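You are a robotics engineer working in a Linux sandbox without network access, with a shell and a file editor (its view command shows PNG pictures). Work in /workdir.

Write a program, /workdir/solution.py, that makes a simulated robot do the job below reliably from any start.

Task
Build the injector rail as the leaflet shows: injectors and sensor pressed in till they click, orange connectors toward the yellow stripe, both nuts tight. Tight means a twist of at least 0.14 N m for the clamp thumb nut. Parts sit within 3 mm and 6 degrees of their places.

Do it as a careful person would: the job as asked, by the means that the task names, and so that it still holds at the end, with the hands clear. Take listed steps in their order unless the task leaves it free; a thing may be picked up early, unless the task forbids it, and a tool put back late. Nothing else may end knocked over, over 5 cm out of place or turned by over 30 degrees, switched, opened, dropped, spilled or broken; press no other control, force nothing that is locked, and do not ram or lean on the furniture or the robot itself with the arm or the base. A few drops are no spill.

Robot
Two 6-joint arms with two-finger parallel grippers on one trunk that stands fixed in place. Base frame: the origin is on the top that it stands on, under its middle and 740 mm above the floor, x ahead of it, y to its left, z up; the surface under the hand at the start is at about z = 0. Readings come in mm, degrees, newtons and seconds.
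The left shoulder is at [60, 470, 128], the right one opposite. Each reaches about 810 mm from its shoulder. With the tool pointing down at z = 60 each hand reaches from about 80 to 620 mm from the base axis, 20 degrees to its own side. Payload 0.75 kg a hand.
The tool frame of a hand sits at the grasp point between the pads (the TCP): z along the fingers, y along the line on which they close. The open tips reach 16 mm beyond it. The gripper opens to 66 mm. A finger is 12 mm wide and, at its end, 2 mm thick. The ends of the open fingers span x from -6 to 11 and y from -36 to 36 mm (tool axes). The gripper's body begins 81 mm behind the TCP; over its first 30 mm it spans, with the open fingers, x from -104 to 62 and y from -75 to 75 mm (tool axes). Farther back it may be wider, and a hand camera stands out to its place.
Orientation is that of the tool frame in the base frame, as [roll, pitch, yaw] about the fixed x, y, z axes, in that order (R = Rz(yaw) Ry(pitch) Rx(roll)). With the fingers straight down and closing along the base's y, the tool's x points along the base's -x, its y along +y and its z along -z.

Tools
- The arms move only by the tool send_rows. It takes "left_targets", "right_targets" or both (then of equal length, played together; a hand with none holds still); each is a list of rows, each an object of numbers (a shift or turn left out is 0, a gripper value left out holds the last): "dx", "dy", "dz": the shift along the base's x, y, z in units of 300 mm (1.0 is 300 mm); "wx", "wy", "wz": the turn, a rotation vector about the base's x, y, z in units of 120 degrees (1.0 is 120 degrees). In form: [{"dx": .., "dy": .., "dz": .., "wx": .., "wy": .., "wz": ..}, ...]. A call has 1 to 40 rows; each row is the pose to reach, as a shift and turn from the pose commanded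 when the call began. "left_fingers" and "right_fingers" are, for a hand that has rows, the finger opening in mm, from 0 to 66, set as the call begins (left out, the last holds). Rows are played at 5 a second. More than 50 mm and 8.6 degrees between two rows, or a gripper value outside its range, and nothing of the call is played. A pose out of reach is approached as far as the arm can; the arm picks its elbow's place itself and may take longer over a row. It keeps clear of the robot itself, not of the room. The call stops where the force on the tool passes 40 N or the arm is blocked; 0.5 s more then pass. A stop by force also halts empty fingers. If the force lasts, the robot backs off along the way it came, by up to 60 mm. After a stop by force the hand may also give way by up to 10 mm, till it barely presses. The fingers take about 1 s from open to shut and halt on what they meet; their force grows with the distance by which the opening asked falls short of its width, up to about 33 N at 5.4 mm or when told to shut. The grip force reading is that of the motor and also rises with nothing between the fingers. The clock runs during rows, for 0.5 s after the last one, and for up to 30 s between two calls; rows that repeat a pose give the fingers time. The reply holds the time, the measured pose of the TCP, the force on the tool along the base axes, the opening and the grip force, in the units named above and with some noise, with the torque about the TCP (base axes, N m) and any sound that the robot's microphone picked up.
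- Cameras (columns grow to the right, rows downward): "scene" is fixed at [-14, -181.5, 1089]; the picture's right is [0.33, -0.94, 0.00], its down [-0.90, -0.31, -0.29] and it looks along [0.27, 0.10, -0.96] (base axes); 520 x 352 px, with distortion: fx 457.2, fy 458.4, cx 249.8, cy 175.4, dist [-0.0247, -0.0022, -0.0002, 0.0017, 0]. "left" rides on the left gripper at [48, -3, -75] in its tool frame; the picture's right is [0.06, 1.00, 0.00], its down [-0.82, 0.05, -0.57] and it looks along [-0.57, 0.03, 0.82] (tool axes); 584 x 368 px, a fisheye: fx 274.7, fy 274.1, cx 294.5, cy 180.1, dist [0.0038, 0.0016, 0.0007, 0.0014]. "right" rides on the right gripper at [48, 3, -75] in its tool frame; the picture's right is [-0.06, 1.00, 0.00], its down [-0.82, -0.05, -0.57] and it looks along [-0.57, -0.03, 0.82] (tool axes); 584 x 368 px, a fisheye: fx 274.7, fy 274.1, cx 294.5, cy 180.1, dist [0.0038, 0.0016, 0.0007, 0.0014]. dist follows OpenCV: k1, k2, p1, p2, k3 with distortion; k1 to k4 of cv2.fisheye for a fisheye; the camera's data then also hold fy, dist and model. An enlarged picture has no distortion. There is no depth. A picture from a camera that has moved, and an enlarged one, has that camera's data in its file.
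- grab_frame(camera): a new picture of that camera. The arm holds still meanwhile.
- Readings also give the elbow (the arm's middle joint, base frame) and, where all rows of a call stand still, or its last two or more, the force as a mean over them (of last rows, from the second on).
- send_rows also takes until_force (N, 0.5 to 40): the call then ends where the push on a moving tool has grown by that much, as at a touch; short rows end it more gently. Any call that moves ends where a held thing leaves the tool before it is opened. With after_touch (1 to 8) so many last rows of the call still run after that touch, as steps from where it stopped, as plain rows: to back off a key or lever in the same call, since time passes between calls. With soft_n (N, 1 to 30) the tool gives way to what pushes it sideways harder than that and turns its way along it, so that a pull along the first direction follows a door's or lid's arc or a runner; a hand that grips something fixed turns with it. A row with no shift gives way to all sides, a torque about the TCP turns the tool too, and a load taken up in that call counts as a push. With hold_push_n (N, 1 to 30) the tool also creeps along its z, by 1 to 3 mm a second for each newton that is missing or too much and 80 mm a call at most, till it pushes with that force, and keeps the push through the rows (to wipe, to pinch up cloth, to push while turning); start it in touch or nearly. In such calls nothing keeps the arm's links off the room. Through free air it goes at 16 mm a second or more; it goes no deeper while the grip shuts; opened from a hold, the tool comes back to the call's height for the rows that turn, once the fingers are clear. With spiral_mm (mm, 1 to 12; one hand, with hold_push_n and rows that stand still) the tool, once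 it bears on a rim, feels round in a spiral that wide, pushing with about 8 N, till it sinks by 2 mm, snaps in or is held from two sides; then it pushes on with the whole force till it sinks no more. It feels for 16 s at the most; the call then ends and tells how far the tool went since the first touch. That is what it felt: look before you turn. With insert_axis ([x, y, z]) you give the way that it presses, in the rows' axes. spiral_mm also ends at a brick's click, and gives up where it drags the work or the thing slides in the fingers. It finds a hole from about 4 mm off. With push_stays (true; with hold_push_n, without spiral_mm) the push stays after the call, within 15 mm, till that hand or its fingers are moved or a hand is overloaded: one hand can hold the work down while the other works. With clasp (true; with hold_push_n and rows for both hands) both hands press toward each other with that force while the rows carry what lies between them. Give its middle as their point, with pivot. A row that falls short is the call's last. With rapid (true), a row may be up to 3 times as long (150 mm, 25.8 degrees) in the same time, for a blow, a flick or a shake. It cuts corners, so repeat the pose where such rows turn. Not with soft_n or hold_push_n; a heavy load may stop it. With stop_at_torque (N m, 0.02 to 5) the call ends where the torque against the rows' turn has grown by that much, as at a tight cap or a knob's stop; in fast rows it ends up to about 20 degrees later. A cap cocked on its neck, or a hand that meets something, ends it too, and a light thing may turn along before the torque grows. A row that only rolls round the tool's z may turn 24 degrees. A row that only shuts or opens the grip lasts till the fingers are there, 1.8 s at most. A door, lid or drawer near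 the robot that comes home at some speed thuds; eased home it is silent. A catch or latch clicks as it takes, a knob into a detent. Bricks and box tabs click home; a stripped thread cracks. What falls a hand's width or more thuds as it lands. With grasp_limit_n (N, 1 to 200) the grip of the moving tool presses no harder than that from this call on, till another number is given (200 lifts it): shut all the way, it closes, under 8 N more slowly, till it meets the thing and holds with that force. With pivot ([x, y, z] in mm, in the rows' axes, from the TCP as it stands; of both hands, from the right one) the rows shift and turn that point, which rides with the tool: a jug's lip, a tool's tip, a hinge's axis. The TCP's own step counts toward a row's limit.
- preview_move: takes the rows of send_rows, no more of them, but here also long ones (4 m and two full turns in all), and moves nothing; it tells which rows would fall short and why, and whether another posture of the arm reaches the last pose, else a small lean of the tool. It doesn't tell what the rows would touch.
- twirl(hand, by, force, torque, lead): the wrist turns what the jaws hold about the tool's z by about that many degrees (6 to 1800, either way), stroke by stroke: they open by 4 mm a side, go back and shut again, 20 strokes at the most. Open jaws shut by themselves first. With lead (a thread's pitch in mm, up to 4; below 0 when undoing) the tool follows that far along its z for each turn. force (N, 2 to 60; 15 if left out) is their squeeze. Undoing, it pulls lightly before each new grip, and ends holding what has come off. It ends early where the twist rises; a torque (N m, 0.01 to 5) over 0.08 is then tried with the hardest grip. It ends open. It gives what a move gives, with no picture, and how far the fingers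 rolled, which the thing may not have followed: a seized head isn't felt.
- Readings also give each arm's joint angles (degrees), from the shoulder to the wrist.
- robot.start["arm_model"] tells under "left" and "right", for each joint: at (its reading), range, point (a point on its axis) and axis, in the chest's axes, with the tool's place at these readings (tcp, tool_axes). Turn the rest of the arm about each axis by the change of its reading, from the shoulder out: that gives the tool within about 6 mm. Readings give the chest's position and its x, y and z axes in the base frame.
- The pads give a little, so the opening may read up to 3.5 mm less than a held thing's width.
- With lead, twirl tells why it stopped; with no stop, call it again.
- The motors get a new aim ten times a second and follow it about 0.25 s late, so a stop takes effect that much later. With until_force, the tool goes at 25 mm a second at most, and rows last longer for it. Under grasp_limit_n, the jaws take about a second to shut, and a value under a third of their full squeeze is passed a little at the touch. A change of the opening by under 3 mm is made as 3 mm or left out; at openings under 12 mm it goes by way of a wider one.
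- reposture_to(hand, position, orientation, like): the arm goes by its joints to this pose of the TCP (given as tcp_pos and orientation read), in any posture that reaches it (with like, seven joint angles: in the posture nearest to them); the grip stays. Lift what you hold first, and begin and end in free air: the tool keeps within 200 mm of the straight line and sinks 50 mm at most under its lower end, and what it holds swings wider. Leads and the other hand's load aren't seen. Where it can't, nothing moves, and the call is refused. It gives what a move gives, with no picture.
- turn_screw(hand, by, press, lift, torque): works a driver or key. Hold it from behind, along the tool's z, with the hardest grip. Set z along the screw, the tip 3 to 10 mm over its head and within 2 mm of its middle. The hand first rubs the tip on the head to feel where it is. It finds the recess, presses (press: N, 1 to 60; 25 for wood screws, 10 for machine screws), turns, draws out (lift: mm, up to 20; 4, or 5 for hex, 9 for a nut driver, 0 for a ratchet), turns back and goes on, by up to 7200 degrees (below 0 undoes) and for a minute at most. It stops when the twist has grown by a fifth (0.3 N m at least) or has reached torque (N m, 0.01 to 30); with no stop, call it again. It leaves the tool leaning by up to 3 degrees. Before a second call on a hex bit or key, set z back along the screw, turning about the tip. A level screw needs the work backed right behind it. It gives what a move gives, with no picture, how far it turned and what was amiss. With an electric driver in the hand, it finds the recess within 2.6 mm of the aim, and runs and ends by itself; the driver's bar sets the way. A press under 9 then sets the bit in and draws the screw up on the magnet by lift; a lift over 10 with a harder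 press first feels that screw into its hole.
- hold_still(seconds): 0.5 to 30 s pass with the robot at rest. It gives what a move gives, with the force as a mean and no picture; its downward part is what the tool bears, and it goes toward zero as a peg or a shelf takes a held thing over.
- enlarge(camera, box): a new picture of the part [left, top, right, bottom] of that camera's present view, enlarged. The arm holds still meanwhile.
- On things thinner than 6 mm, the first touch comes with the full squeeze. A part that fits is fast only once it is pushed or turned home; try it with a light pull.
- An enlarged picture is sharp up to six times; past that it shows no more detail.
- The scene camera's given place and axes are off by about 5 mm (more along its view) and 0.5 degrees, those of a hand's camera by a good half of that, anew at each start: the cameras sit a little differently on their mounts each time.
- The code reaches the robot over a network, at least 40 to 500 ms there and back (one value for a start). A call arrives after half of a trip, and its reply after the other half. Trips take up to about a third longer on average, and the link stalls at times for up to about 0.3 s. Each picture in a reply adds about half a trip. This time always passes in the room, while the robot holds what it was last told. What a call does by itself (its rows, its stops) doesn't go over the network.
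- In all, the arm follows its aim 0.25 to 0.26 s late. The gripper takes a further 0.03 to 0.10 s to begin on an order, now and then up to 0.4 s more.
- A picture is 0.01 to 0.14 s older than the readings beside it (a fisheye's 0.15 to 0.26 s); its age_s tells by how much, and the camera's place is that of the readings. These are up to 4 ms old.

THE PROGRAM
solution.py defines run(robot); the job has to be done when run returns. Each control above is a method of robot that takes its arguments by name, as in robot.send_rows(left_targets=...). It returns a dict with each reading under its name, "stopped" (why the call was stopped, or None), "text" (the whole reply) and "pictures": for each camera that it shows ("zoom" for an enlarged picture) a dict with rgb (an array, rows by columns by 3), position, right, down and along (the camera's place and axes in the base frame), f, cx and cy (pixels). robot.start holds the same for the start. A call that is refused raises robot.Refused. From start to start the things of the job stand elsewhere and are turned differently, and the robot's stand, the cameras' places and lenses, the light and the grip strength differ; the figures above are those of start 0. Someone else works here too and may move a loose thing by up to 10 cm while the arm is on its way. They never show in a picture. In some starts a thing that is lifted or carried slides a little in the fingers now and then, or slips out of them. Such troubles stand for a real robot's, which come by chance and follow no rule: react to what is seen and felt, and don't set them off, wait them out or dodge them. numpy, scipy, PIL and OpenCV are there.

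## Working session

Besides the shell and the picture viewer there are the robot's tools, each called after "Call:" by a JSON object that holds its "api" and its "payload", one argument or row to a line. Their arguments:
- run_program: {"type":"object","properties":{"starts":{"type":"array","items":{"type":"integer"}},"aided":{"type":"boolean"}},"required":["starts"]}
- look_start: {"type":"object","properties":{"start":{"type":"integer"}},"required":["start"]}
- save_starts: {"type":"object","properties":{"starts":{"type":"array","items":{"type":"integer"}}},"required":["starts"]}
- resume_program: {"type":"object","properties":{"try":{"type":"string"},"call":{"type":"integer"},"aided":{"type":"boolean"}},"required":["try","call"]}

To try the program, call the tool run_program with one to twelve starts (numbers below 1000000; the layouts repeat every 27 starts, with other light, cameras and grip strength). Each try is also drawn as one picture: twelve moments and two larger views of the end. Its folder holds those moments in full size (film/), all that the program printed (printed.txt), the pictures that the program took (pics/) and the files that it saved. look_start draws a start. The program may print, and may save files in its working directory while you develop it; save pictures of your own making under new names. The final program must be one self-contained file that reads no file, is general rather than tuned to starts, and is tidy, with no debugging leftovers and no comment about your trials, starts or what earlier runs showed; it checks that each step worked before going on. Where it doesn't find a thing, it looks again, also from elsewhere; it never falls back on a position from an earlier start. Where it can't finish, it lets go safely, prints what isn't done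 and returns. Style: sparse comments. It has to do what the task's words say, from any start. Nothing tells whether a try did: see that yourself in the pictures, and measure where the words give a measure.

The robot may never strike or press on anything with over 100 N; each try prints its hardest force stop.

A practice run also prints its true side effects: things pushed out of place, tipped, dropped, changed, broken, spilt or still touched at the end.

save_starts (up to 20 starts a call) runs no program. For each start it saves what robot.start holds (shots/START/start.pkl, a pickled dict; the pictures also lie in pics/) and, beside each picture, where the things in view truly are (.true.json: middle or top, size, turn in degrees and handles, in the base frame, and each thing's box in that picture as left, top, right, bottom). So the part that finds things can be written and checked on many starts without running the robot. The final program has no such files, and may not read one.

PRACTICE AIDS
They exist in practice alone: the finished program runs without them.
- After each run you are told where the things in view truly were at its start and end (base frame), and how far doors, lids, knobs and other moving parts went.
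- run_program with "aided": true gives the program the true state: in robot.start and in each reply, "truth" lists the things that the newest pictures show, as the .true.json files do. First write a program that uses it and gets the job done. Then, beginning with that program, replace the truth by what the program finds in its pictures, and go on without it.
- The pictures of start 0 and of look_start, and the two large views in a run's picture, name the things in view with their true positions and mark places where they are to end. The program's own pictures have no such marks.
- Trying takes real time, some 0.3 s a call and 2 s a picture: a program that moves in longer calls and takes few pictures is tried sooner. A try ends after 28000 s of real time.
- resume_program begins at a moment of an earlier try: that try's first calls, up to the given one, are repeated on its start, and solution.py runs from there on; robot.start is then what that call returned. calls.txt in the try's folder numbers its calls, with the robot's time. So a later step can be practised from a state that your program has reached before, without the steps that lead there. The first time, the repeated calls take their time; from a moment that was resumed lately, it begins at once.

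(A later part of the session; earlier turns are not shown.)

Call:
{"api": "run_program", "payload": {
  "starts": [120,121,122,123,124,125,126,127,128,129,130,131]
}}

```text
start 120: the program ran to its end; ended at 2516 s after 1112 calls; force stops 0; side effects: none; picture: runs/072_start120/film.png
truly, at the start (base frame, mm): injector rail body middle [148.0, -110.0, 45.0], turned -91.0 degrees; injector seal middle [266.0, 7.0, 6.0], turned -166.0 degrees; injector seal middle [374.0, -41.0, 6.0], turned -61.0 degrees; injector seal middle [274.0, -62.0, 6.0], turned -105.0 degrees; injector seal middle [494.0, 100.0, 6.0], turned 131.0 degrees; clamp bar middle [231.0, -596.0, 4.0], turned -96.0 degrees; gas injector middle [160.0, 128.0, 10.0], turned -87.0 degrees; gas injector middle [369.0, 96.0, 10.0], turned 180.0 degrees; gas injector middle [493.0, 238.0, 10.0], turned 65.0 degrees; gas injector middle [275.0, 305.0, 10.0], turned -105.0 degrees; clamp thumb nut middle [292.0, -439.0, 8.0], turned 43.0 degrees; clamp thumb nut middle [259.0, -254.0, 8.0], turned 146.0 degrees; pressure sensor middle [326.0, -142.0, 11.0], turned -94.0 degrees; injector block middle [315.0, 150.0, 16.0], turned -90.0 degrees; leaflet middle [526.0, -198.0, 133.0], turned -93.0 degrees; sensor block middle [360.0, -460.0, 10.0], turned -90.0 degrees
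truly, at the end (base frame, mm): injector rail body middle [146.0, -113.0, 45.0], turned -91.0 degrees; injector seal middle [145.0, -121.0, 35.0], turned -73.0 degrees; injector seal middle [146.0, -80.0, 35.0], turned -23.0 degrees; injector seal middle [147.0, -40.0, 35.0], turned 91.0 degrees; injector seal middle [145.0, -161.0, 35.0], turned -57.0 degrees; clamp bar middle [145.0, -101.0, 78.0], turned -91.0 degrees; gas injector middle [140.0, -40.0, 53.0], turned -91.0 degrees; gas injector middle [139.0, -120.0, 53.0], turned -91.0 degrees; gas injector middle [138.0, -160.0, 53.0], turned -90.0 degrees; gas injector middle [139.0, -80.0, 53.0], turned -90.0 degrees; clamp thumb nut middle [145.0, -194.0, 90.0], turned 14.0 degrees; clamp thumb nut middle [147.0, -6.0, 90.0], turned 9.0 degrees; pressure sensor middle [144.0, -228.0, 43.0], turned -44.0 degrees; sensor block middle [360.0, -460.0, 10.0], turned -90.0 degrees; injector block middle [314.0, 150.0, 16.0], turned -90.0 degrees; leaflet middle [526.0, -198.0, 133.0], turned -93.0 degrees

start 121: the program ran to its end; ended at 2170 s after 1108 calls; force stops 0; side effects: none; picture: runs/072_start121/film.png
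truly, at the start (base frame, mm): injector rail body middle [245.0, -86.0, 45.0], turned 179.0 degrees; injector seal middle [160.0, 269.0, 6.0], turned -63.0 degrees; injector seal middle [244.0, 312.0, 6.0], turned 157.0 degrees; injector seal middle [73.0, 38.0, 6.0], turned 2.0 degrees; injector seal middle [377.0, 11.0, 6.0], turned 147.0 degrees; clamp bar middle [229.0, -446.0, 4.0], turned 128.0 degrees; gas injector middle [255.0, 141.0, 10.0], turned -127.0 degrees; gas injector middle [41.0, 141.0, 10.0], turned 0.0 degrees; gas injector middle [184.0, 33.0, 10.0], turned -32.0 degrees; gas injector middle [274.0, 450.0, 10.0], turned -100.0 degrees; clamp thumb nut middle [142.0, -210.0, 8.0], turned -89.0 degrees; clamp thumb nut middle [179.0, -284.0, 8.0], turned 6.0 degrees; pressure sensor middle [320.0, -210.0, 11.0], turned -11.0 degrees; leaflet middle [550.0, 9.0, 133.0], turned -93.0 degrees; injector block middle [315.0, 250.0, 16.0], turned -90.0 degrees; sensor block middle [360.0, -360.0, 10.0], turned -90.0 degrees
truly, at the end (base frame, mm): injector rail body middle [243.0, -97.0, 45.0], turned -179.0 degrees; injector seal middle [196.0, -98.0, 35.0], turned 127.0 degrees; injector seal middle [236.0, -98.0, 35.0], turned -136.0 degrees; injector seal middle [276.0, -97.0, 35.0], turned 164.0 degrees; injector seal middle [316.0, -97.0, 35.0], turned 37.0 degrees; clamp bar middle [256.0, -97.0, 78.0], turned 1.0 degrees; gas injector middle [276.0, -90.0, 53.0], turned -180.0 degrees; gas injector middle [236.0, -90.0, 53.0], turned -179.0 degrees; gas injector middle [316.0, -90.0, 53.0], turned -179.0 degrees; gas injector middle [196.0, -91.0, 53.0], turned -180.0 degrees; clamp thumb nut middle [350.0, -96.0, 90.0], turned -32.0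 degrees; clamp thumb nut middle [162.0, -98.0, 90.0], turned -122.0 degrees; pressure sensor middle [128.0, -98.0, 43.0], turned -149.0 degrees; sensor block middle [360.0, -360.0, 10.0], turned -90.0 degrees; injector block middle [315.0, 250.0, 16.0], turned -90.0 degrees

start 122: the program ran to its end; ended at 1985 s after 1031 calls; force stops 0; side effects: none; picture: runs/072_start122/film.png
truly, at the start (base frame, mm): injector rail body middle [245.0, -118.0, 45.0], turned 91.0 degrees; injector seal middle [173.0, 306.0, 6.0], turned 44.0 degrees; injector seal middle [323.0, 445.0, 6.0], turned 19.0 degrees; injector seal middle [234.0, 382.0, 6.0], turned -117.0 degrees; injector seal middle [311.0, 89.0, 6.0], turned 177.0 degrees; clamp bar middle [74.0, -212.0, 4.0], turned -78.0 degrees; gas injector middle [95.0, 290.0, 10.0], turned 15.0 degrees; gas injector middle [85.0, -8.0, 10.0], turned -169.0 degrees; gas injector middle [203.0, 209.0, 10.0], turned -4.0 degrees; gas injector middle [67.0, 110.0, 10.0], turned 121.0 degrees; clamp thumb nut middle [216.0, 69.0, 8.0], turned -133.0 degrees; clamp thumb nut middle [212.0, -343.0, 8.0], turned -142.0 degrees; pressure sensor middle [133.0, -283.0, 11.0], turned -93.0 degrees; leaflet middle [520.0, 48.0, 133.0], turned -110.0 degrees; injector block middle [265.0, 250.0, 16.0], turned -90.0 degrees; sensor block middle [310.0, -360.0, 10.0], turned -90.0 degrees
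truly, at the end (base frame, mm): injector rail body middle [240.0, -120.0, 45.0], turned 92.0 degrees; injector seal middle [238.0, -72.0, 35.0], turned 115.0 degrees; injector seal middle [240.0, -112.0, 35.0], turned 139.0 degrees; clamp bar middle [241.0, -132.0, 78.0], turned 92.0 degrees; gas injector middle [245.0, -72.0, 53.0], turned 93.0 degrees; gas injector middle [247.0, -112.0, 53.0], turned 93.0 degrees; gas injector middle [248.0, -152.0, 53.0], turned 92.0 degrees; gas injector middle [250.0, -192.0, 53.0], turned 92.0 degrees; clamp thumb nut middle [237.0, -39.0, 90.0], turned -151.0 degrees; clamp thumb nut middle [244.0, -226.0, 90.0], turned -179.0 degrees; pressure sensor middle [236.0, -5.0, 43.0], turned 152.0 degrees; sensor block middle [310.0, -360.0, 10.0], turned -90.0 degrees; injector block middle [265.0, 250.0, 16.0], turned -90.0 degrees; hose clip middle [610.0, 470.0, 6.0], turned -90.0 degrees

start 123: the program ran to its end; ended at 2225 s after 983 calls; force stops 0; side effects: none; picture: runs/072_start123/film.png
truly, at the start (base frame, mm): injector rail body middle [280.0, -42.0, 45.0], turned -90.0 degrees; injector seal middle [89.0, 207.0, 6.0], turned 158.0 degrees; injector seal middle [400.0, 318.0, 6.0], turned 29.0 degrees; injector seal middle [194.0, 39.0, 6.0], turned 57.0 degrees; injector seal middle [379.0, 84.0, 6.0], turned -118.0 degrees; clamp bar middle [236.0, -240.0, 4.0], turned -5.0 degrees; gas injector middle [221.0, 241.0, 10.0], turned 170.0 degrees; gas injector middle [375.0, -25.0, 10.0], turned -164.0 degrees; gas injector middle [476.0, 249.0, 10.0], turned -163.0 degrees; gas injector middle [177.0, -76.0, 10.0], turned -24.0 degrees; clamp thumb nut middle [466.0, -371.0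, 8.0], turned 101.0 degrees; clamp thumb nut middle [174.0, -148.0, 8.0], turned -41.0 degrees; pressure sensor middle [87.0, -228.0, 11.0], turned 112.0 degrees; injector block middle [315.0, 250.0, 16.0], turned -90.0 degrees; leaflet middle [529.0, -125.0, 133.0], turned -88.0 degrees; sensor block middle [360.0, -360.0, 10.0], turned -90.0 degrees
truly, at the end (base frame, mm): injector rail body middle [279.0, -36.0, 45.0], turned -91.0 degrees; injector seal middle [278.0, -84.0, 35.0], turned 167.0 degrees; clamp bar middle [280.0, -25.0, 78.0], turned 89.0 degrees; gas injector middle [272.0, -4.0, 53.0], turned -91.0 degrees; gas injector middle [270.0, -84.0, 53.0], turned -91.0 degrees; gas injector middle [273.0, 36.0, 53.0], turned -91.0 degrees; gas injector middle [271.0, -44.0, 53.0], turned -91.0 degrees; clamp thumb nut middle [281.0, 70.0, 90.0], turned -168.0 degrees; clamp thumb nut middle [277.0, -118.0, 90.0], turned -109.0 degrees; pressure sensor middle [276.0, -152.0, 43.0], turned -89.0 degrees; sensor block middle [360.0, -360.0, 10.0], turned -90.0 degrees; injector block middle [315.0, 250.0, 16.0], turned -90.0 degrees

start 124: the program ran to its end; ended at 1951 s after 1000 calls; force stops 0; side effects: none; picture: runs/072_start124/film.png
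truly, at the start (base frame, mm): injector rail body middle [282.0, -62.0, 45.0], turned -89.0 degrees; injector seal middle [424.0, 248.0, 6.0], turned -60.0 degrees; injector seal middle [88.0, 353.0, 6.0], turned -138.0 degrees; injector seal middle [112.0, 135.0, 6.0], turned 45.0 degrees; injector seal middle [131.0, 35.0, 6.0], turned -155.0 degrees; clamp bar middle [157.0, -348.0, 4.0], turned 173.0 degrees; gas injector middle [254.0, 184.0, 10.0], turned -33.0 degrees; gas injector middle [308.0, 164.0, 44.0], turned -71.0 degrees; gas injector middle [108.0, 214.0, 10.0], turned 115.0 degrees; gas injector middle [131.0, -102.0, 10.0], turned 105.0 degrees; clamp thumb nut middle [365.0, -41.0, 8.0], turned 92.0 degrees; clamp thumb nut middle [355.0, -441.0, 8.0], turned 97.0 degrees; pressure sensor middle [310.0, -279.0, 11.0], turned 66.0 degrees; leaflet middle [549.0, -42.0, 133.0], turned -79.0 degrees; sensor block middle [360.0, -360.0, 10.0], turned -90.0 degrees; injector block middle [326.0, 273.0, 16.0], turned -96.0 degrees
truly, at the end (base frame, mm): injector rail body middle [274.0, -62.0, 45.0], turned -89.0 degrees; injector seal middle [275.0, -109.0, 35.0], turned -170.0 degrees; clamp bar middle [273.0, -50.0, 78.0], turned 92.0 degrees; gas injector middle [267.0, -70.0, 53.0], turned -89.0 degrees; gas injector middle [268.0, -110.0, 53.0], turned -89.0 degrees; gas injector middle [266.0, -30.0, 53.0], turned -89.0 degrees; gas injector middle [265.0, 10.0, 53.0], turned -89.0 degrees; clamp thumb nut middle [272.0, 45.0, 90.0], turned -151.0 degrees; clamp thumb nut middle [275.0, -143.0, 90.0], turned -156.0 degrees; pressure sensor middle [276.0, -177.0, 43.0], turned -148.0 degrees; sensor block middle [360.0, -360.0, 10.0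], turned -90.0 degrees; injector block middle [326.0, 273.0, 16.0], turned -96.0 degrees

start 125: the program ran to its end; ended at 2054 s after 1115 calls; force stops 0; side effects: none; picture: runs/072_start125/film.png
truly, at the start (base frame, mm): injector rail body middle [323.0, -135.0, 45.0], turned 95.0 degrees; injector seal middle [232.0, -60.0, 6.0], turned 13.0 degrees; injector seal middle [461.0, 108.0, 6.0], turned -84.0 degrees; injector seal middle [183.0, -162.0, 6.0], turned 154.0 degrees; injector seal middle [123.0, 89.0, 6.0], turned -176.0 degrees; clamp bar middle [245.0, -456.0, 4.0], turned -79.0 degrees; gas injector middle [107.0, -32.0, 10.0], turned 174.0 degrees; gas injector middle [484.0, 210.0, 10.0], turned -106.0 degrees; gas injector middle [180.0, 185.0, 10.0], turned -173.0 degrees; gas injector middle [190.0, 306.0, 10.0], turned 43.0 degrees; clamp thumb nut middle [312.0, -557.0, 8.0], turned -133.0 degrees; clamp thumb nut middle [102.0, -200.0, 8.0], turned -176.0 degrees; pressure sensor middle [360.0, -364.0, 11.0], turned 146.0 degrees; injector block middle [315.0, 150.0, 16.0], turned -90.0 degrees; sensor block middle [360.0, -460.0, 10.0], turned -90.0 degrees; leaflet middle [550.0, -181.0, 133.0], turned -106.0 degrees
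truly, at the end (base frame, mm): injector rail body middle [317.0, -137.0, 45.0], turned 95.0 degrees; injector seal middle [323.0, -209.0, 35.0], turned -59.0 degrees; injector seal middle [313.0, -90.0, 35.0], turned 16.0 degrees; injector seal middle [319.0, -169.0, 35.0], turned 125.0 degrees; injector seal middle [316.0, -130.0, 35.0], turned 161.0 degrees; clamp bar middle [318.0, -149.0, 78.0], turned 95.0 degrees; gas injector middle [326.0, -169.0, 53.0], turned 95.0 degrees; gas injector middle [330.0, -209.0, 53.0], turned 95.0 degrees; gas injector middle [323.0, -129.0, 53.0], turned 95.0 degrees; gas injector middle [320.0, -89.0, 53.0], turned 95.0 degrees; clamp thumb nut middle [326.0, -243.0, 90.0], turned -91.0 degrees; clamp thumb nut middle [310.0, -56.0, 90.0], turned -144.0 degrees; pressure sensor middle [307.0, -22.0, 43.0], turned 156.0 degrees; sensor block middle [360.0, -460.0, 10.0], turned -90.0 degrees; injector block middle [315.0, 150.0, 16.0], turned -90.0 degrees; leaflet middle [550.0, -181.0, 133.0], turned -106.0 degrees

start 126: the program ran to its end; ended at 1902 s after 913 calls; force stops 0; side effects: none; picture: runs/072_start126/film.png
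truly, at the start (base frame, mm): injector rail body middle [119.0, -128.0, 45.0], turned -178.0 degrees; injector seal middle [360.0, 98.0, 6.0], turned -176.0 degrees; injector seal middle [82.0, 247.0, 6.0], turned -125.0 degrees; injector seal middle [249.0, 80.0, 6.0], turned 34.0 degrees; injector seal middle [163.0, 111.0, 6.0], turned 40.0 degrees; clamp bar middle [370.0, -245.0, 4.0], turned -7.0 degrees; gas injector middle [428.0, 259.0, 10.0], turned 18.0 degrees; gas injector middle [260.0, -19.0, 10.0], turned -117.0 degrees; gas injector middle [392.0, 46.0, 10.0], turned -98.0 degrees; gas injector middle [346.0, 402.0, 10.0], turned 93.0 degrees; clamp thumb nut middle [159.0, -335.0, 8.0], turned 57.0 degrees; clamp thumb nut middle [432.0, -130.0, 8.0], turned 112.0 degrees; pressure sensor middle [239.0, -347.0, 11.0], turned 30.0 degrees; injector block middle [315.0, 250.0, 16.0], turned -90.0 degrees; leaflet middle [586.0, 26.0, 133.0], turned -85.0 degrees; sensor block middle [360.0, -360.0, 10.0], turned -90.0 degrees
truly, at the end (base frame, mm): injector rail body middle [119.0, -135.0, 45.0], turned -177.0 degrees; injector seal middle [71.0, -137.0, 35.0], turned -154.0 degrees; injector seal middle [111.0, -135.0, 35.0], turned -65.0 degrees; injector seal middle [191.0, -131.0, 35.0], turned 154.0 degrees; injector seal middle [151.0, -133.0, 35.0], turned -2.0 degrees; clamp bar middle [131.0, -134.0, 78.0], turned 3.0 degrees; gas injector middle [71.0, -130.0, 53.0], turned -177.0 degrees; gas injector middle [191.0, -124.0, 53.0], turned -178.0 degrees; gas injector middle [151.0, -126.0, 53.0], turned -177.0 degrees; gas injector middle [111.0, -128.0, 53.0], turned -176.0 degrees; clamp thumb nut middle [37.0, -139.0, 90.0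], turned 177.0 degrees; clamp thumb nut middle [225.0, -129.0, 90.0], turned -56.0 degrees; pressure sensor middle [3.0, -141.0, 43.0], turned 171.0 degrees; sensor block middle [360.0, -360.0, 10.0], turned -90.0 degrees; injector block middle [315.0, 250.0, 16.0], turned -90.0 degrees

start 127: the program ran to its end; ended at 2531 s after 1084 calls; force stops 0; side effects: none; picture: runs/072_start127/film.png
truly, at the start (base frame, mm): injector rail body middle [280.0, -92.0, 45.0], turned -90.0 degrees; injector seal middle [272.0, 352.0, 6.0], turned -174.0 degrees; injector seal middle [158.0, 81.0, 6.0], turned 87.0 degrees; injector seal middle [180.0, -77.0, 6.0], turned 25.0 degrees; clamp bar middle [405.0, -150.0, 4.0], turned -109.0 degrees; gas injector middle [400.0, 25.0, 10.0], turned -50.0 degrees; gas injector middle [478.0, 167.0, 10.0], turned 116.0 degrees; gas injector middle [43.0, 183.0, 10.0], turned 127.0 degrees; gas injector middle [132.0, -106.0, 10.0], turned -6.0 degrees; clamp thumb nut middle [236.0, -299.0, 8.0], turned -74.0 degrees; clamp thumb nut middle [284.0, -301.0, 8.0], turned 169.0 degrees; pressure sensor middle [462.0, -459.0, 11.0], turned 33.0 degrees; hose clip middle [660.0, 420.0, 6.0], turned -90.0 degrees; sensor block middle [360.0, -410.0, 10.0], turned -90.0 degrees; injector block middle [315.0, 200.0, 16.0], turned -90.0 degrees
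truly, at the end (base frame, mm): injector rail body middle [271.0, -83.0, 45.0], turned -87.0 degrees; injector seal middle [274.0, -131.0, 35.0], turned 77.0 degrees; injector seal middle [270.0, -51.0, 35.0], turned -121.0 degrees; injector seal middle [268.0, -11.0, 35.0], turned 174.0 degrees; injector seal middle [272.0, -91.0, 35.0], turned -20.0 degrees; clamp bar middle [271.0, -71.0, 78.0], turned 93.0 degrees; gas injector middle [265.0, -91.0, 53.0], turned -87.0 degrees; gas injector middle [267.0, -131.0, 53.0], turned -87.0 degrees; gas injector middle [261.0, -11.0, 53.0], turned -88.0 degrees; gas injector middle [263.0, -51.0, 53.0], turned -86.0 degrees; clamp thumb nut middle [276.0, -165.0, 90.0], turned 3.0 degrees; clamp thumb nut middle [266.0, 23.0, 90.0], turned -23.0 degrees; pressure sensor middle [277.0, -199.0, 43.0], turned -78.0 degrees; sensor block middle [360.0, -410.0, 10.0], turned -90.0 degrees; injector block middle [315.0, 200.0, 16.0], turned -90.0 degrees

start 128: the program ran to its end; ended at 2174 s after 1211 calls; force stops 0; side effects: none; picture: runs/072_start128/film.png
truly, at the start (base frame, mm): injector rail body middle [270.0, -56.0, 45.0], turned -90.0 degrees; injector seal middle [23.0, 102.0, 6.0], turned 67.0 degrees; injector seal middle [158.0, 109.0, 6.0], turned 124.0 degrees; injector seal middle [373.0, 114.0, 6.0], turned 154.0 degrees; injector seal middle [382.0, -8.0, 6.0], turned -37.0 degrees; clamp bar middle [262.0, -334.0, 4.0], turned -103.0 degrees; gas injector middle [434.0, 241.0, 10.0], turned 58.0 degrees; gas injector middle [169.0, 280.0, 10.0], turned 153.0 degrees; gas injector middle [418.0, -123.0, 10.0], turned 11.0 degrees; gas injector middle [357.0,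 -127.0, 10.0], turned -66.0 degrees; clamp thumb nut middle [162.0, -95.0, 8.0], turned -133.0 degrees; clamp thumb nut middle [76.0, -234.0, 8.0], turned -168.0 degrees; pressure sensor middle [231.0, -459.0, 11.0], turned -173.0 degrees; injector block middle [315.0, 250.0, 16.0], turned -90.0 degrees; sensor block middle [360.0, -360.0, 10.0], turned -90.0 degrees; leaflet middle [574.0, -101.0, 133.0], turned -94.0 degrees
truly, at the end (base frame, mm): injector rail body middle [262.0, -54.0, 45.0], turned -89.0 degrees; injector seal middle [262.0, -61.0, 35.0], turned -129.0 degrees; injector seal middle [262.0, -101.0, 35.0], turned -71.0 degrees; injector seal middle [261.0, 19.0, 35.0], turned -115.0 degrees; injector seal middle [262.0, -21.0, 35.0], turned 50.0 degrees; clamp bar middle [262.0, -42.0, 78.0], turned 91.0 degrees; gas injector middle [255.0, -21.0, 53.0], turned -90.0 degrees; gas injector middle [256.0, -101.0, 53.0], turned -89.0 degrees; gas injector middle [255.0, 19.0, 53.0], turned -90.0 degrees; gas injector middle [255.0, -61.0, 53.0], turned -90.0 degrees; clamp thumb nut middle [261.0, 53.0, 90.0], turned 33.0 degrees; clamp thumb nut middle [263.0, -135.0, 90.0], turned 45.0 degrees; pressure sensor middle [263.0, -169.0, 43.0], turned -102.0 degrees; sensor block middle [360.0, -360.0, 10.0], turned -90.0 degrees; injector block middle [315.0, 250.0, 16.0], turned -90.0 degrees

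start 129: the program ran to its end; ended at 2189 s after 1076 calls; force stops 0; side effects: none; picture: runs/072_start129/film.png
truly, at the start (base frame, mm): injector rail body middle [296.0, 21.0, 45.0], turned 91.0 degrees; injector seal middle [191.0, 417.0, 6.0], turned -172.0 degrees; injector seal middle [94.0, 93.0, 6.0], turned -32.0 degrees; injector seal middle [140.0, 97.0, 6.0], turned 25.0 degrees; injector seal middle [366.0, -8.0, 6.0], turned -80.0 degrees; clamp bar middle [119.0, -298.0, 4.0], turned 144.0 degrees; gas injector middle [401.0, 397.0, 10.0], turned -22.0 degrees; gas injector middle [322.0, 524.0, 10.0], turned 139.0 degrees; gas injector middle [407.0, 307.0, 10.0], turned -20.0 degrees; gas injector middle [408.0, 158.0, 10.0], turned 116.0 degrees; clamp thumb nut middle [71.0, 30.0, 8.0], turned 104.0 degrees; clamp thumb nut middle [405.0, -56.0, 8.0], turned 16.0 degrees; pressure sensor middle [391.0, 67.0, 11.0], turned -137.0 degrees; injector block middle [315.0, 350.0, 16.0], turned -90.0 degrees; sensor block middle [360.0, -260.0, 10.0], turned -90.0 degrees; leaflet middle [557.0, 165.0, 133.0], turned -91.0 degrees
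truly, at the end (base frame, mm): injector rail body middle [288.0, 21.0, 45.0], turned 91.0 degrees; injector seal middle [287.0, 69.0, 35.0], turned 64.0 degrees; injector seal middle [288.0, -11.0, 35.0], turned 69.0 degrees; injector seal middle [289.0, -51.0, 35.0], turned 158.0 degrees; clamp bar middle [288.0, 8.0, 78.0], turned -89.0 degrees; gas injector middle [295.0, 29.0, 53.0], turned 92.0 degrees; gas injector middle [296.0, -51.0, 53.0], turned 92.0 degrees; gas injector middle [295.0, -11.0, 53.0], turned 91.0 degrees; gas injector middle [294.0, 69.0, 53.0], turned 91.0 degrees; clamp thumb nut middle [286.0, 103.0, 90.0], turned -21.0 degrees; clamp thumb nut middle [290.0, -85.0, 90.0], turned 32.0 degrees; pressure sensor middle [285.0, 137.0, 43.0], turned 14.0 degrees; injector block middle [315.0, 350.0, 16.0], turned -90.0 degrees; sensor block middle [360.0, -260.0, 10.0], turned -90.0 degrees; leaflet middle [557.0, 165.0, 133.0], turned -91.0 degrees

start 130: the program ran to its end; ended at 1813 s after 954 calls; force stops 0; side effects: none; picture: runs/072_start130/film.png
truly, at the start (base frame, mm): injector rail body middle [293.0, -193.0, 45.0], turned -99.0 degrees; injector seal middle [428.0, -26.0, 6.0], turned -56.0 degrees; injector seal middle [411.0, -75.0, 6.0], turned 72.0 degrees; injector seal middle [162.0, -65.0, 6.0], turned -74.0 degrees; clamp bar middle [396.0, -259.0, 4.0], turned -84.0 degrees; gas injector middle [133.0, 37.0, 10.0], turned -73.0 degrees; gas injector middle [397.0, 105.0, 10.0], turned 177.0 degrees; gas injector middle [194.0, 209.0, 10.0], turned 139.0 degrees; gas injector middle [95.0, -177.0, 10.0], turned 101.0 degrees; clamp thumb nut middle [150.0, -289.0, 8.0], turned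 0.0 degrees; clamp thumb nut middle [307.0, -549.0, 8.0], turned 48.0 degrees; pressure sensor middle [472.0, -355.0, 11.0], turned -125.0 degrees; sensor block middle [360.0, -460.0, 10.0], turned -90.0 degrees; hose clip middle [660.0, 370.0, 6.0], turned -90.0 degrees; injector block middle [315.0, 150.0, 16.0], turned -90.0 degrees
truly, at the end (base frame, mm): injector rail body middle [288.0, -194.0, 45.0], turned -99.0 degrees; injector seal middle [293.0, -162.0, 35.0], turned 133.0 degrees; injector seal middle [287.0, -201.0, 35.0], turned 62.0 degrees; injector seal middle [299.0, -122.0, 35.0], turned 59.0 degrees; injector seal middle [281.0, -241.0, 35.0], turned 143.0 degrees; clamp bar middle [289.0, -182.0, 78.0], turned -99.0 degrees; gas injector middle [274.0, -240.0, 53.0], turned -99.0 degrees; gas injector middle [286.0, -161.0, 53.0], turned -99.0 degrees; gas injector middle [280.0, -200.0, 53.0], turned -98.0 degrees; gas injector middle [292.0, -121.0, 53.0], turned -99.0 degrees; clamp thumb nut middle [305.0, -89.0, 90.0], turned 64.0 degrees; clamp thumb nut middle [276.0, -274.0, 90.0], turned -92.0 degrees; pressure sensor middle [270.0, -308.0, 43.0], turned -86.0 degrees; sensor block middle [360.0, -460.0, 10.0], turned -90.0 degrees; injector block middle [315.0, 150.0, 16.0], turned -90.0 degrees

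start 131: the program ran to its end; ended at 2050 s after 1076 calls; force stops 1, the hardest at 40 N; side effects: none; picture: runs/072_start131/film.png
truly, at the start (base frame, mm): injector rail body middle [207.0, 55.0, 45.0], turned -141.0 degrees; injector seal middle [411.0, 437.0, 6.0], turned -159.0 degrees; injector seal middle [124.0, 240.0, 6.0], turned 6.0 degrees; injector seal middle [146.0, 336.0, 6.0], turned -145.0 degrees; injector seal middle [424.0, 345.0, 6.0], turned -121.0 degrees; clamp bar middle [249.0, -194.0, 4.0], turned -93.0 degrees; gas injector middle [235.0, 410.0, 10.0], turned 177.0 degrees; gas injector middle [29.0, 332.0, 10.0], turned -121.0 degrees; gas injector middle [536.0, 327.0, 10.0], turned 75.0 degrees; gas injector middle [5.0, 169.0, 10.0], turned 98.0 degrees; clamp thumb nut middle [70.0, -274.0, 8.0], turned -92.0 degrees; clamp thumb nut middle [296.0, -129.0, 8.0], turned 27.0 degrees; pressure sensor middle [190.0, -116.0, 11.0], turned 32.0 degrees; injector block middle [286.0, 339.0, 16.0], turned -94.0 degrees; sensor block middle [360.0, -260.0, 10.0], turned -90.0 degrees; hose clip middle [660.0, 570.0, 6.0], turned -90.0 degrees
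truly, at the end (base frame, mm): injector rail body middle [203.0, 58.0, 45.0], turned -138.0 degrees; clamp bar middle [212.0, 65.0, 78.0], turned 42.0 degrees; gas injector middle [193.0, 58.0, 53.0], turned -138.0 degrees; gas injector middle [163.0, 31.0, 53.0], turned -138.0 degrees; gas injector middle [223.0, 85.0, 53.0], turned -138.0 degrees; gas injector middle [252.0, 112.0, 53.0], turned -137.0 degrees; clamp thumb nut middle [143.0, 3.0, 90.0], turned 153.0 degrees; clamp thumb nut middle [282.0, 130.0, 90.0], turned -132.0 degrees; pressure sensor middle [118.0, -19.0, 43.0], turned -121.0 degrees; injector block middle [290.0, 338.0, 16.0], turned -95.0 degrees; sensor block middle [360.0, -260.0, 10.0], turned -90.0 degrees
```

```bash
cd /workdir/runs; for d in 072_*; do echo "== $d"; grep -n -E "RESURVEY|TROUBLE|STOP|DOUBTFUL|DONE|Traceback|ADOPTED|GONE|BLOCKED|RAIL MOVED|SEAL IN DOUBT|^NUT" $d/out.txt | cut -c1-150; done
```

```text
== 072_start120
1:RESURVEY AT 11
172:  BLOCKED [2.04 2.81 1.37 1.29 1.8  1.45 1.04 1.83 2.23 2.48 2.63 2.1 ] [ 0.6  0.1 -0.8]
505:  BLOCKED [5.26 2.05 3.07 3.38 1.59 1.59 1.59 2.76 2.67 3.33 2.16] [-0.3  1.3  0.2]
512:  BLOCKED [3.29 1.53 1.89 2.4  2.96 3.2  2.13] [ 0.   2.  -1.2]
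523:  STOP stopped in row 3 (right hand): the torque grew by the amount asked; the commanded pose is now the measured one [ 0.6 -1.3 -0.3] [0.11, 0.13
528:  STOP stopped in row 3 (right hand): the torque grew by the amount asked; the commanded pose is now the measured one [-0.5 -2.9 -0.5] [0.16, 0.13
531:NUT 5.580068597277247 [np.float64(0.29)]  
533:RESURVEY NOW
580:  STOP stopped in row 5 (right hand): the held thing left the tool; the commanded pose is now the measured one [ 0.5 -0.2  0.1] [-0.02, -0.07, -0.
581:TROUBLE Stopped('the right arm was stopped: stopped in row 5 (right hand): the held thing left the tool; the commanded pose is now the measured on
621:  BLOCKED [1.33 1.57 2.53 1.55 2.43 2.43 3.76 2.07] [-0.5  1.1 -2. ]
658:  STOP stopped in row 3 (right hand): the torque grew by the amount asked; the commanded pose is now the measured one [-2.2 -2.7  0. ] [0.17, -0.1
661:NUT 5.510899837156683 [np.float64(0.315)]  
663:DONE
== 072_start121
1:RESURVEY AT 19
106:  BLOCKED [1.64 2.18 2.15 2.08 2.08] [ 0.9 -0.5 -0.8]
165:  GONE
543:  STOP stopped in row 15 (right hand): the held thing left the tool; the commanded pose is now the measured one [-0.8 -1.1 -0.6] [0.09, 0.01, -0.0
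544:TROUBLE Stopped('the right arm was stopped: stopped in row 15 (right hand): the held thing left the tool; the commanded pose is now the measured o
604:  STOP stopped in row 12 (right hand): the torque grew by the amount asked; the commanded pose is now the measured one [-0.3 -0.9 -0.3] [-0.03, 0.
607:NUT 5.704591723483556 [np.float64(0.29500000000000004)]  
693:  STOP stopped in row 8 (right hand): the torque grew by the amount asked; the commanded pose is now the measured one [ 0.5  1.8 -0.2] [-0.29, 0.0
696:NUT 5.6341211169179966 [np.float64(0.255)]  
698:DONE
== 072_start122
1:RESURVEY AT 11
96:  GONE
482:  BLOCKED [2.96 2.62 1.12 1.1  1.66 1.64 2.36 2.44 3.15 2.59] [ 0.5  1.3 -1.7]
544:  STOP stopped in row 5 (right hand): the torque grew by the amount asked; the commanded pose is now the measured one [0.9 2.  4. ] [-0.18, 0.07, 
547:NUT 5.543939672753363 [np.float64(0.28)]  
549:RESURVEY NOW
629:  STOP stopped in row 4 (right hand): the torque grew by the amount asked; the commanded pose is now the measured one [-2.4 -4.4  0. ] [0.24, -0.1
634:  STOP stopped in row 3 (right hand): the torque grew by the amount asked; the commanded pose is now the measured one [-2.  -3.9  0.4] [0.23, -0.0
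637:NUT 5.556756605564133 [np.float64(0.12), np.float64(0.30500000000000005)]  
639:DONE
== 072_start123
1:RESURVEY AT 8
133:  BLOCKED [4.35 3.1  2.37 1.34 2.72 2.12 3.44 2.45] [-0.3  0.2 -0.7]
136:  BLOCKED [2.18 2.01 1.25 3.01 2.43 2.98 2.8 ] [ 3.1 -6.  -0.6]
361:RESURVEY NOW
512:  BLOCKED [5.8  4.47 2.56 3.44 6.25 2.33 4.21] [ 2.4 -5.8  1.2]
516:  BLOCKED [9.56 2.65 4.58 3.9  1.9  7.03 1.01 2.26 4.99 7.18 3.64] [-1.9  2.7 -1.6]
523:  BLOCKED [1.27 1.58 2.85 1.8  4.21 2.41 2.2  2.94] [-3.2  5.  -1.8]
527:  BLOCKED [2.29 5.7  4.61 4.91 7.66] [ 3.3 -4.7 -1.1]
535:  STOP stopped in row 11 (left hand): the torque grew by the amount asked; the commanded pose is now the measured one [ 1.  -2.9  2.8] [0.17, 0.0,
538:NUT 5.661335888559584 [np.float64(0.355)]  
593:  STOP stopped in row 5 (right hand): the torque grew by the amount asked; the commanded pose is now the measured one [-0.1  1.3 -0.7] [-0.22, -0.
596:NUT 5.566544958311589 [np.float64(0.275)]  
598:DONE
== 072_start124
1:RESURVEY AT 0
95:  GONE
275:  BLOCKED [1.74 1.31 2.46 3.81 3.26 2.95] [ 0.2 -7.7  0.1]
278:  BLOCKED [ 2.86 12.6  11.63 12.49  6.03] [ 0.8  1.  -2.6]
345:  GONE
502:  BLOCKED [1.96 1.95 4.52 2.08 2.85 4.3 ] [ 2.7 -6.8  2.1]
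519:  STOP stopped in row 4 (left hand): the torque grew by the amount asked; the commanded pose is now the measured one [ 1.7 -3.9  4.9] [0.16, 0.24,
524:  STOP stopped in row 2 (left hand): the torque grew by the amount asked; the commanded pose is now the measured one [0.  0.3 0. ] [0.1, 0.02, -0.
527:NUT 5.56315464511309 [np.float64(0.185), np.float64(0.32499999999999996)]  
584:  STOP stopped in row 7 (right hand): the torque grew by the amount asked; the commanded pose is now the measured one [ 1.7  2.  -0.2] [-0.15, 0.1
587:NUT 5.564786029813818 [np.float64(0.37)]  
589:DONE
== 072_start125
1:RESURVEY AT 11
442:  STOP stopped in row 5 (right hand): the held thing left the tool; the commanded pose is now the measured one [-2.1 -3.6  0.7] [0.22, -0.09, 0.04
443:TROUBLE Stopped('the right arm was stopped: stopped in row 5 (right hand): the held thing left the tool; the commanded pose is now the measured on
486:  BLOCKED [5.92 3.1  3.7  3.76 2.86 1.34 2.65 3.9  2.9  2.37] [5.  3.4 1.8]
506:  STOP stopped in row 4 (right hand): the torque grew by the amount asked; the commanded pose is now the measured one [-1.7 -1.4 -0.3] [0.15, -0.2
509:NUT 5.530483281433531 [np.float64(0.24999999999999997)]  
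511:RESURVEY NOW
555:  GONE
570:  STOP stopped in row 6 (right hand): the held thing left the tool; the commanded pose is now the measured one [ 0.2 -2.6 -1.1] [0.21, -0.08, 0.01
571:TROUBLE Stopped('the right arm was stopped: stopped in row 6 (right hand): the held thing left the tool; the commanded pose is now the measured on
644:  BLOCKED [2.78 1.46 3.03 2.21 1.3  1.31 1.07 1.36 3.07 3.74 2.38 2.9 ] [ 1.2  2.8 -0.7]
649:  BLOCKED [1.55 3.07 3.09 2.16 1.69 1.04 3.04 3.75 3.56 6.23] [-0.9 -2.6 -2.1]
659:  BLOCKED [4.29 4.24 3.72 9.34 2.06 2.6  1.9  2.58 2.68 2.11 7.35] [-1.3 -3.  -2.6]
663:  BLOCKED [4.67 3.22 5.12 8.22 1.7  3.19 3.71 3.69 2.16] [-0.6 -1.7 -2.2]
671:  STOP stopped in row 4 (right hand): the torque grew by the amount asked; the commanded pose is now the measured one [1.2 0.9 1.2] [-0.02, 0.08, 
674:NUT 5.5367565652497115 [np.float64(0.265)]  
676:DONE
== 072_start126
1:RESURVEY AT 17
16:  RAIL MOVED
19:  RAIL MOVED
499:  STOP stopped in row 5 (right hand): the torque grew by the amount asked; the commanded pose is now the measured one [-0.4  0.6 -0.5] [-0.23, -0.
502:NUT 5.5724893302596605 [np.float64(0.26)]  
579:  STOP stopped in row 19 (right hand): the torque grew by the amount asked; the commanded pose is now the measured one [-0.1 -1.6  1.6] [0.07, -0.
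584:  STOP stopped in row 2 (right hand): the torque grew by the amount asked; the commanded pose is now the measured one [ 0.1 -1.3  0.5] [0.16, -0.0
589:  STOP stopped in row 3 (right hand): the torque grew by the amount asked; the commanded pose is now the measured one [-0.3  1.6  0.7] [0.07, -0.1
592:NUT 5.784830073495051 [np.float64(0.20500000000000002), np.float64(0.16000000000000003), np.float64(0.255)]  
594:DONE
== 072_start127
1:RESURVEY AT 17
159:  STOP stopped in row 1 (left hand): the held thing left the tool; the commanded pose is now the measured one [-0.6  2.5  0.1] [-0.17, 0.01, -0.03
160:TROUBLE Stopped('the left arm was stopped: stopped in row 1 (left hand): the held thing left the tool; the commanded pose is now the measured one'
208:  STOP stopped in row 4 (right hand): the held thing left the tool; the commanded pose is now the measured one [-2.3 -1.4 -1.6] [-0.1, -0.05, 0.03
209:TROUBLE Stopped('the right arm was stopped: stopped in row 4 (right hand): the held thing left the tool; the commanded pose is now the measured on
212:ADOPTED seal 60
227:  GONE
291:  STOP stopped in row 5 (left hand): the held thing left the tool; the commanded pose is now the measured one [ 1.6 -2.6  0.7] [0.08, -0.07, 0.03]
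292:TROUBLE Stopped('the left arm was stopped: stopped in row 5 (left hand): the held thing left the tool; the commanded pose is now the measured one'
416:  BLOCKED [2.66 2.23 2.78 2.51 3.08 2.72] [ 0.5  5.4 -1.7]
419:  BLOCKED [2.67 7.38 6.27 5.56 6.27] [-0.5 -2.2 -1. ]
422:  BLOCKED [5.71 1.31 2.12 1.39 2.91 1.4  2.32 2.9  3.31 2.69] [ 0.4 -6.9 -0.4]
556:  BLOCKED [3.55 1.23 2.37 2.03 3.29 1.89 2.19 4.02 5.84 4.42] [-1.4  4.1 -2.6]
576:  BLOCKED [7.65 1.88 2.82 2.42 1.65 1.68 2.33 2.15 3.83 2.79] [ 3.7 -7.7  2.4]
581:  STOP stopped in row 8 (left hand): the torque grew by the amount asked; the commanded pose is now the measured one [-1.4  2.9  0.1] [0.06, 0.03,
584:NUT 5.601752780250065 [np.float64(0.29999999999999993)]  
638:  STOP stopped in row 7 (right hand): the torque grew by the amount asked; the commanded pose is now the measured one [ 0.8  0.8 -0.5] [-0.37, 0.0
641:NUT 5.605926955657251 [np.float64(0.26)]  
643:DONE
== 072_start128
1:RESURVEY AT 20
153:  BLOCKED [1.11 3.85 1.88 3.38 4.01 2.76 4.1 ] [ -1.3 -11.   -2.7]
163:  BLOCKED [3.7  4.67 4.66 4.39 3.41] [1.5 2.3 0.5]
215:  BLOCKED [1.93 2.04 3.74 4.33 2.72] [-0.8  0.3 -1.9]
348:  SEAL IN DOUBT
387:  BLOCKED [3.31 2.52 1.46 1.79 1.15 2.5  2.03 4.   2.82] [-0.2  7.5 -1.8]
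390:  BLOCKED [4.35 7.59 5.11 8.55 3.5  3.51 3.31 3.9  4.27] [ 0.4 -5.3 -0.2]
393:  BLOCKED [4.54 2.06 4.28 2.18 5.19 2.03] [ 0.1  6.6 -2.4]
504:TROUBLE Trouble('the sensor does not enter its port')
571:  BLOCKED [3.92 2.72 2.34 1.53 2.02 2.7  3.31 2.99] [ 2.6  4.2 -0.8]
587:  BLOCKED [4.13 2.52 2.93 3.37 2.62 3.12] [-3.1 13.4 -1.8]
598:  BLOCKED [1.62 1.81 1.85 1.92 2.68 1.32 2.82 4.12 6.62 4.86] [-3.   5.2 -3.7]
618:  BLOCKED [5.02 4.09 4.94 4.04 3.4  4.92 5.41 3.81 4.5 ] [ 1.9 -6.   0.1]
628:  BLOCKED [6.17 2.11 2.09 2.95 2.72 2.36] [ 2.9 -7.1  0.9]
639:  STOP stopped in row 5 (left hand): the torque grew by the amount asked; the commanded pose is now the measured one [ 1.6 -2.7  2.6] [0.27, 0.29,
642:NUT 5.559884448016943 [np.float64(0.27)]  
681:  BLOCKED [4.47 2.76 1.01 1.11 2.11 2.94 2.7  2.69] [-1.4 -1.2 -2.7]
694:  BLOCKED [1.24 1.82 2.7  4.32 2.83 2.25] [-0.1 -1.4  0. ]
699:  STOP stopped in row 5 (right hand): the torque grew by the amount asked; the commanded pose is now the measured one [ 0.6 -0.5 -0.2] [-0.07, -0.
703:  BLOCKED [1.17 1.93 1.14 1.81 2.26 2.19 1.7  2.23 2.72 2.71 2.2 ] [2.4 3.6 0.1]
705:  STOP stopped in row 3 (right hand): the torque grew by the amount asked; the commanded pose is now the measured one [-0.5  0.9  0.3] [-0.06, 0.0
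708:NUT 5.640948594464083 [np.float64(0.18), np.float64(0.255)]  
710:DONE
== 072_start129
1:RESURVEY AT 9
445:RESURVEY NOW
530:  BLOCKED [4.66 1.52 1.79 1.57 1.6  2.55 2.17 2.18 2.32] [0.7 0.4 0.2]
538:  BLOCKED [2.08 1.86 1.85 1.67 2.64 1.27 3.7  3.12 2.65 2.07] [1.3 2.3 0.2]
555:  STOP stopped in row 3 (right hand): the torque grew by the amount asked; the commanded pose is now the measured one [-2.  -2.6 -0.1] [0.05, -0.2
558:NUT 5.552235442733612 [np.float64(0.26)]  
625:  BLOCKED [1.82 1.27 4.   2.63 4.98 3.07] [ 0.7  0.5 -1. ]
633:  STOP stopped in row 5 (left hand): the torque grew by the amount asked; the commanded pose is now the measured one [-1.6  1.7 -0.1] [-0.18, -0.1
636:NUT 5.5315365628735 [np.float64(0.36)]  
638:DONE
== 072_start130
1:RESURVEY AT 11
96:  GONE
531:  BLOCKED [1.44 4.02 2.71 1.68 1.44 2.28 2.47 3.43 2.22] [ 0.6  0.9 -0.9]
536:  STOP stopped in row 6 (right hand): the torque grew by the amount asked; the commanded pose is now the measured one [-2.2 -1.5 -0.3] [0.04, -0.1
539:NUT 5.579220903216308 [np.float64(0.26)]  
541:RESURVEY NOW
645:  STOP stopped in row 4 (right hand): the torque grew by the amount asked; the commanded pose is now the measured one [0.7 0.8 1.6] [-0.08, 0.11, 
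648:NUT 5.508759422361574 [np.float64(0.325)]  
650:DONE
== 072_start131
1:RESURVEY AT 8
190:  GONE
286:  STOP stopped in row 4 (left hand): the force on the tool passed its limit at 40 N (the readings are from after the stop); the commanded pose is 
287:TROUBLE Stopped('the left arm was stopped: stopped in row 4 (left hand): the force on the tool passed its limit at 40 N (the readings are from aft
397:RESURVEY NOW
582:  STOP stopped in row 6 (left hand): the torque grew by the amount asked; the commanded pose is now the measured one [-0.2  0.6  0. ] [0.0, 0.21, 
585:NUT 5.569473117216322 [np.float64(0.26)]  
645:  STOP stopped in row 4 (right hand): the torque grew by the amount asked; the commanded pose is now the measured one [0.6 3.5 2.3] [-0.19, 0.0, -
648:NUT 5.520718865758977 [np.float64(0.295)]  
650:DONE
```

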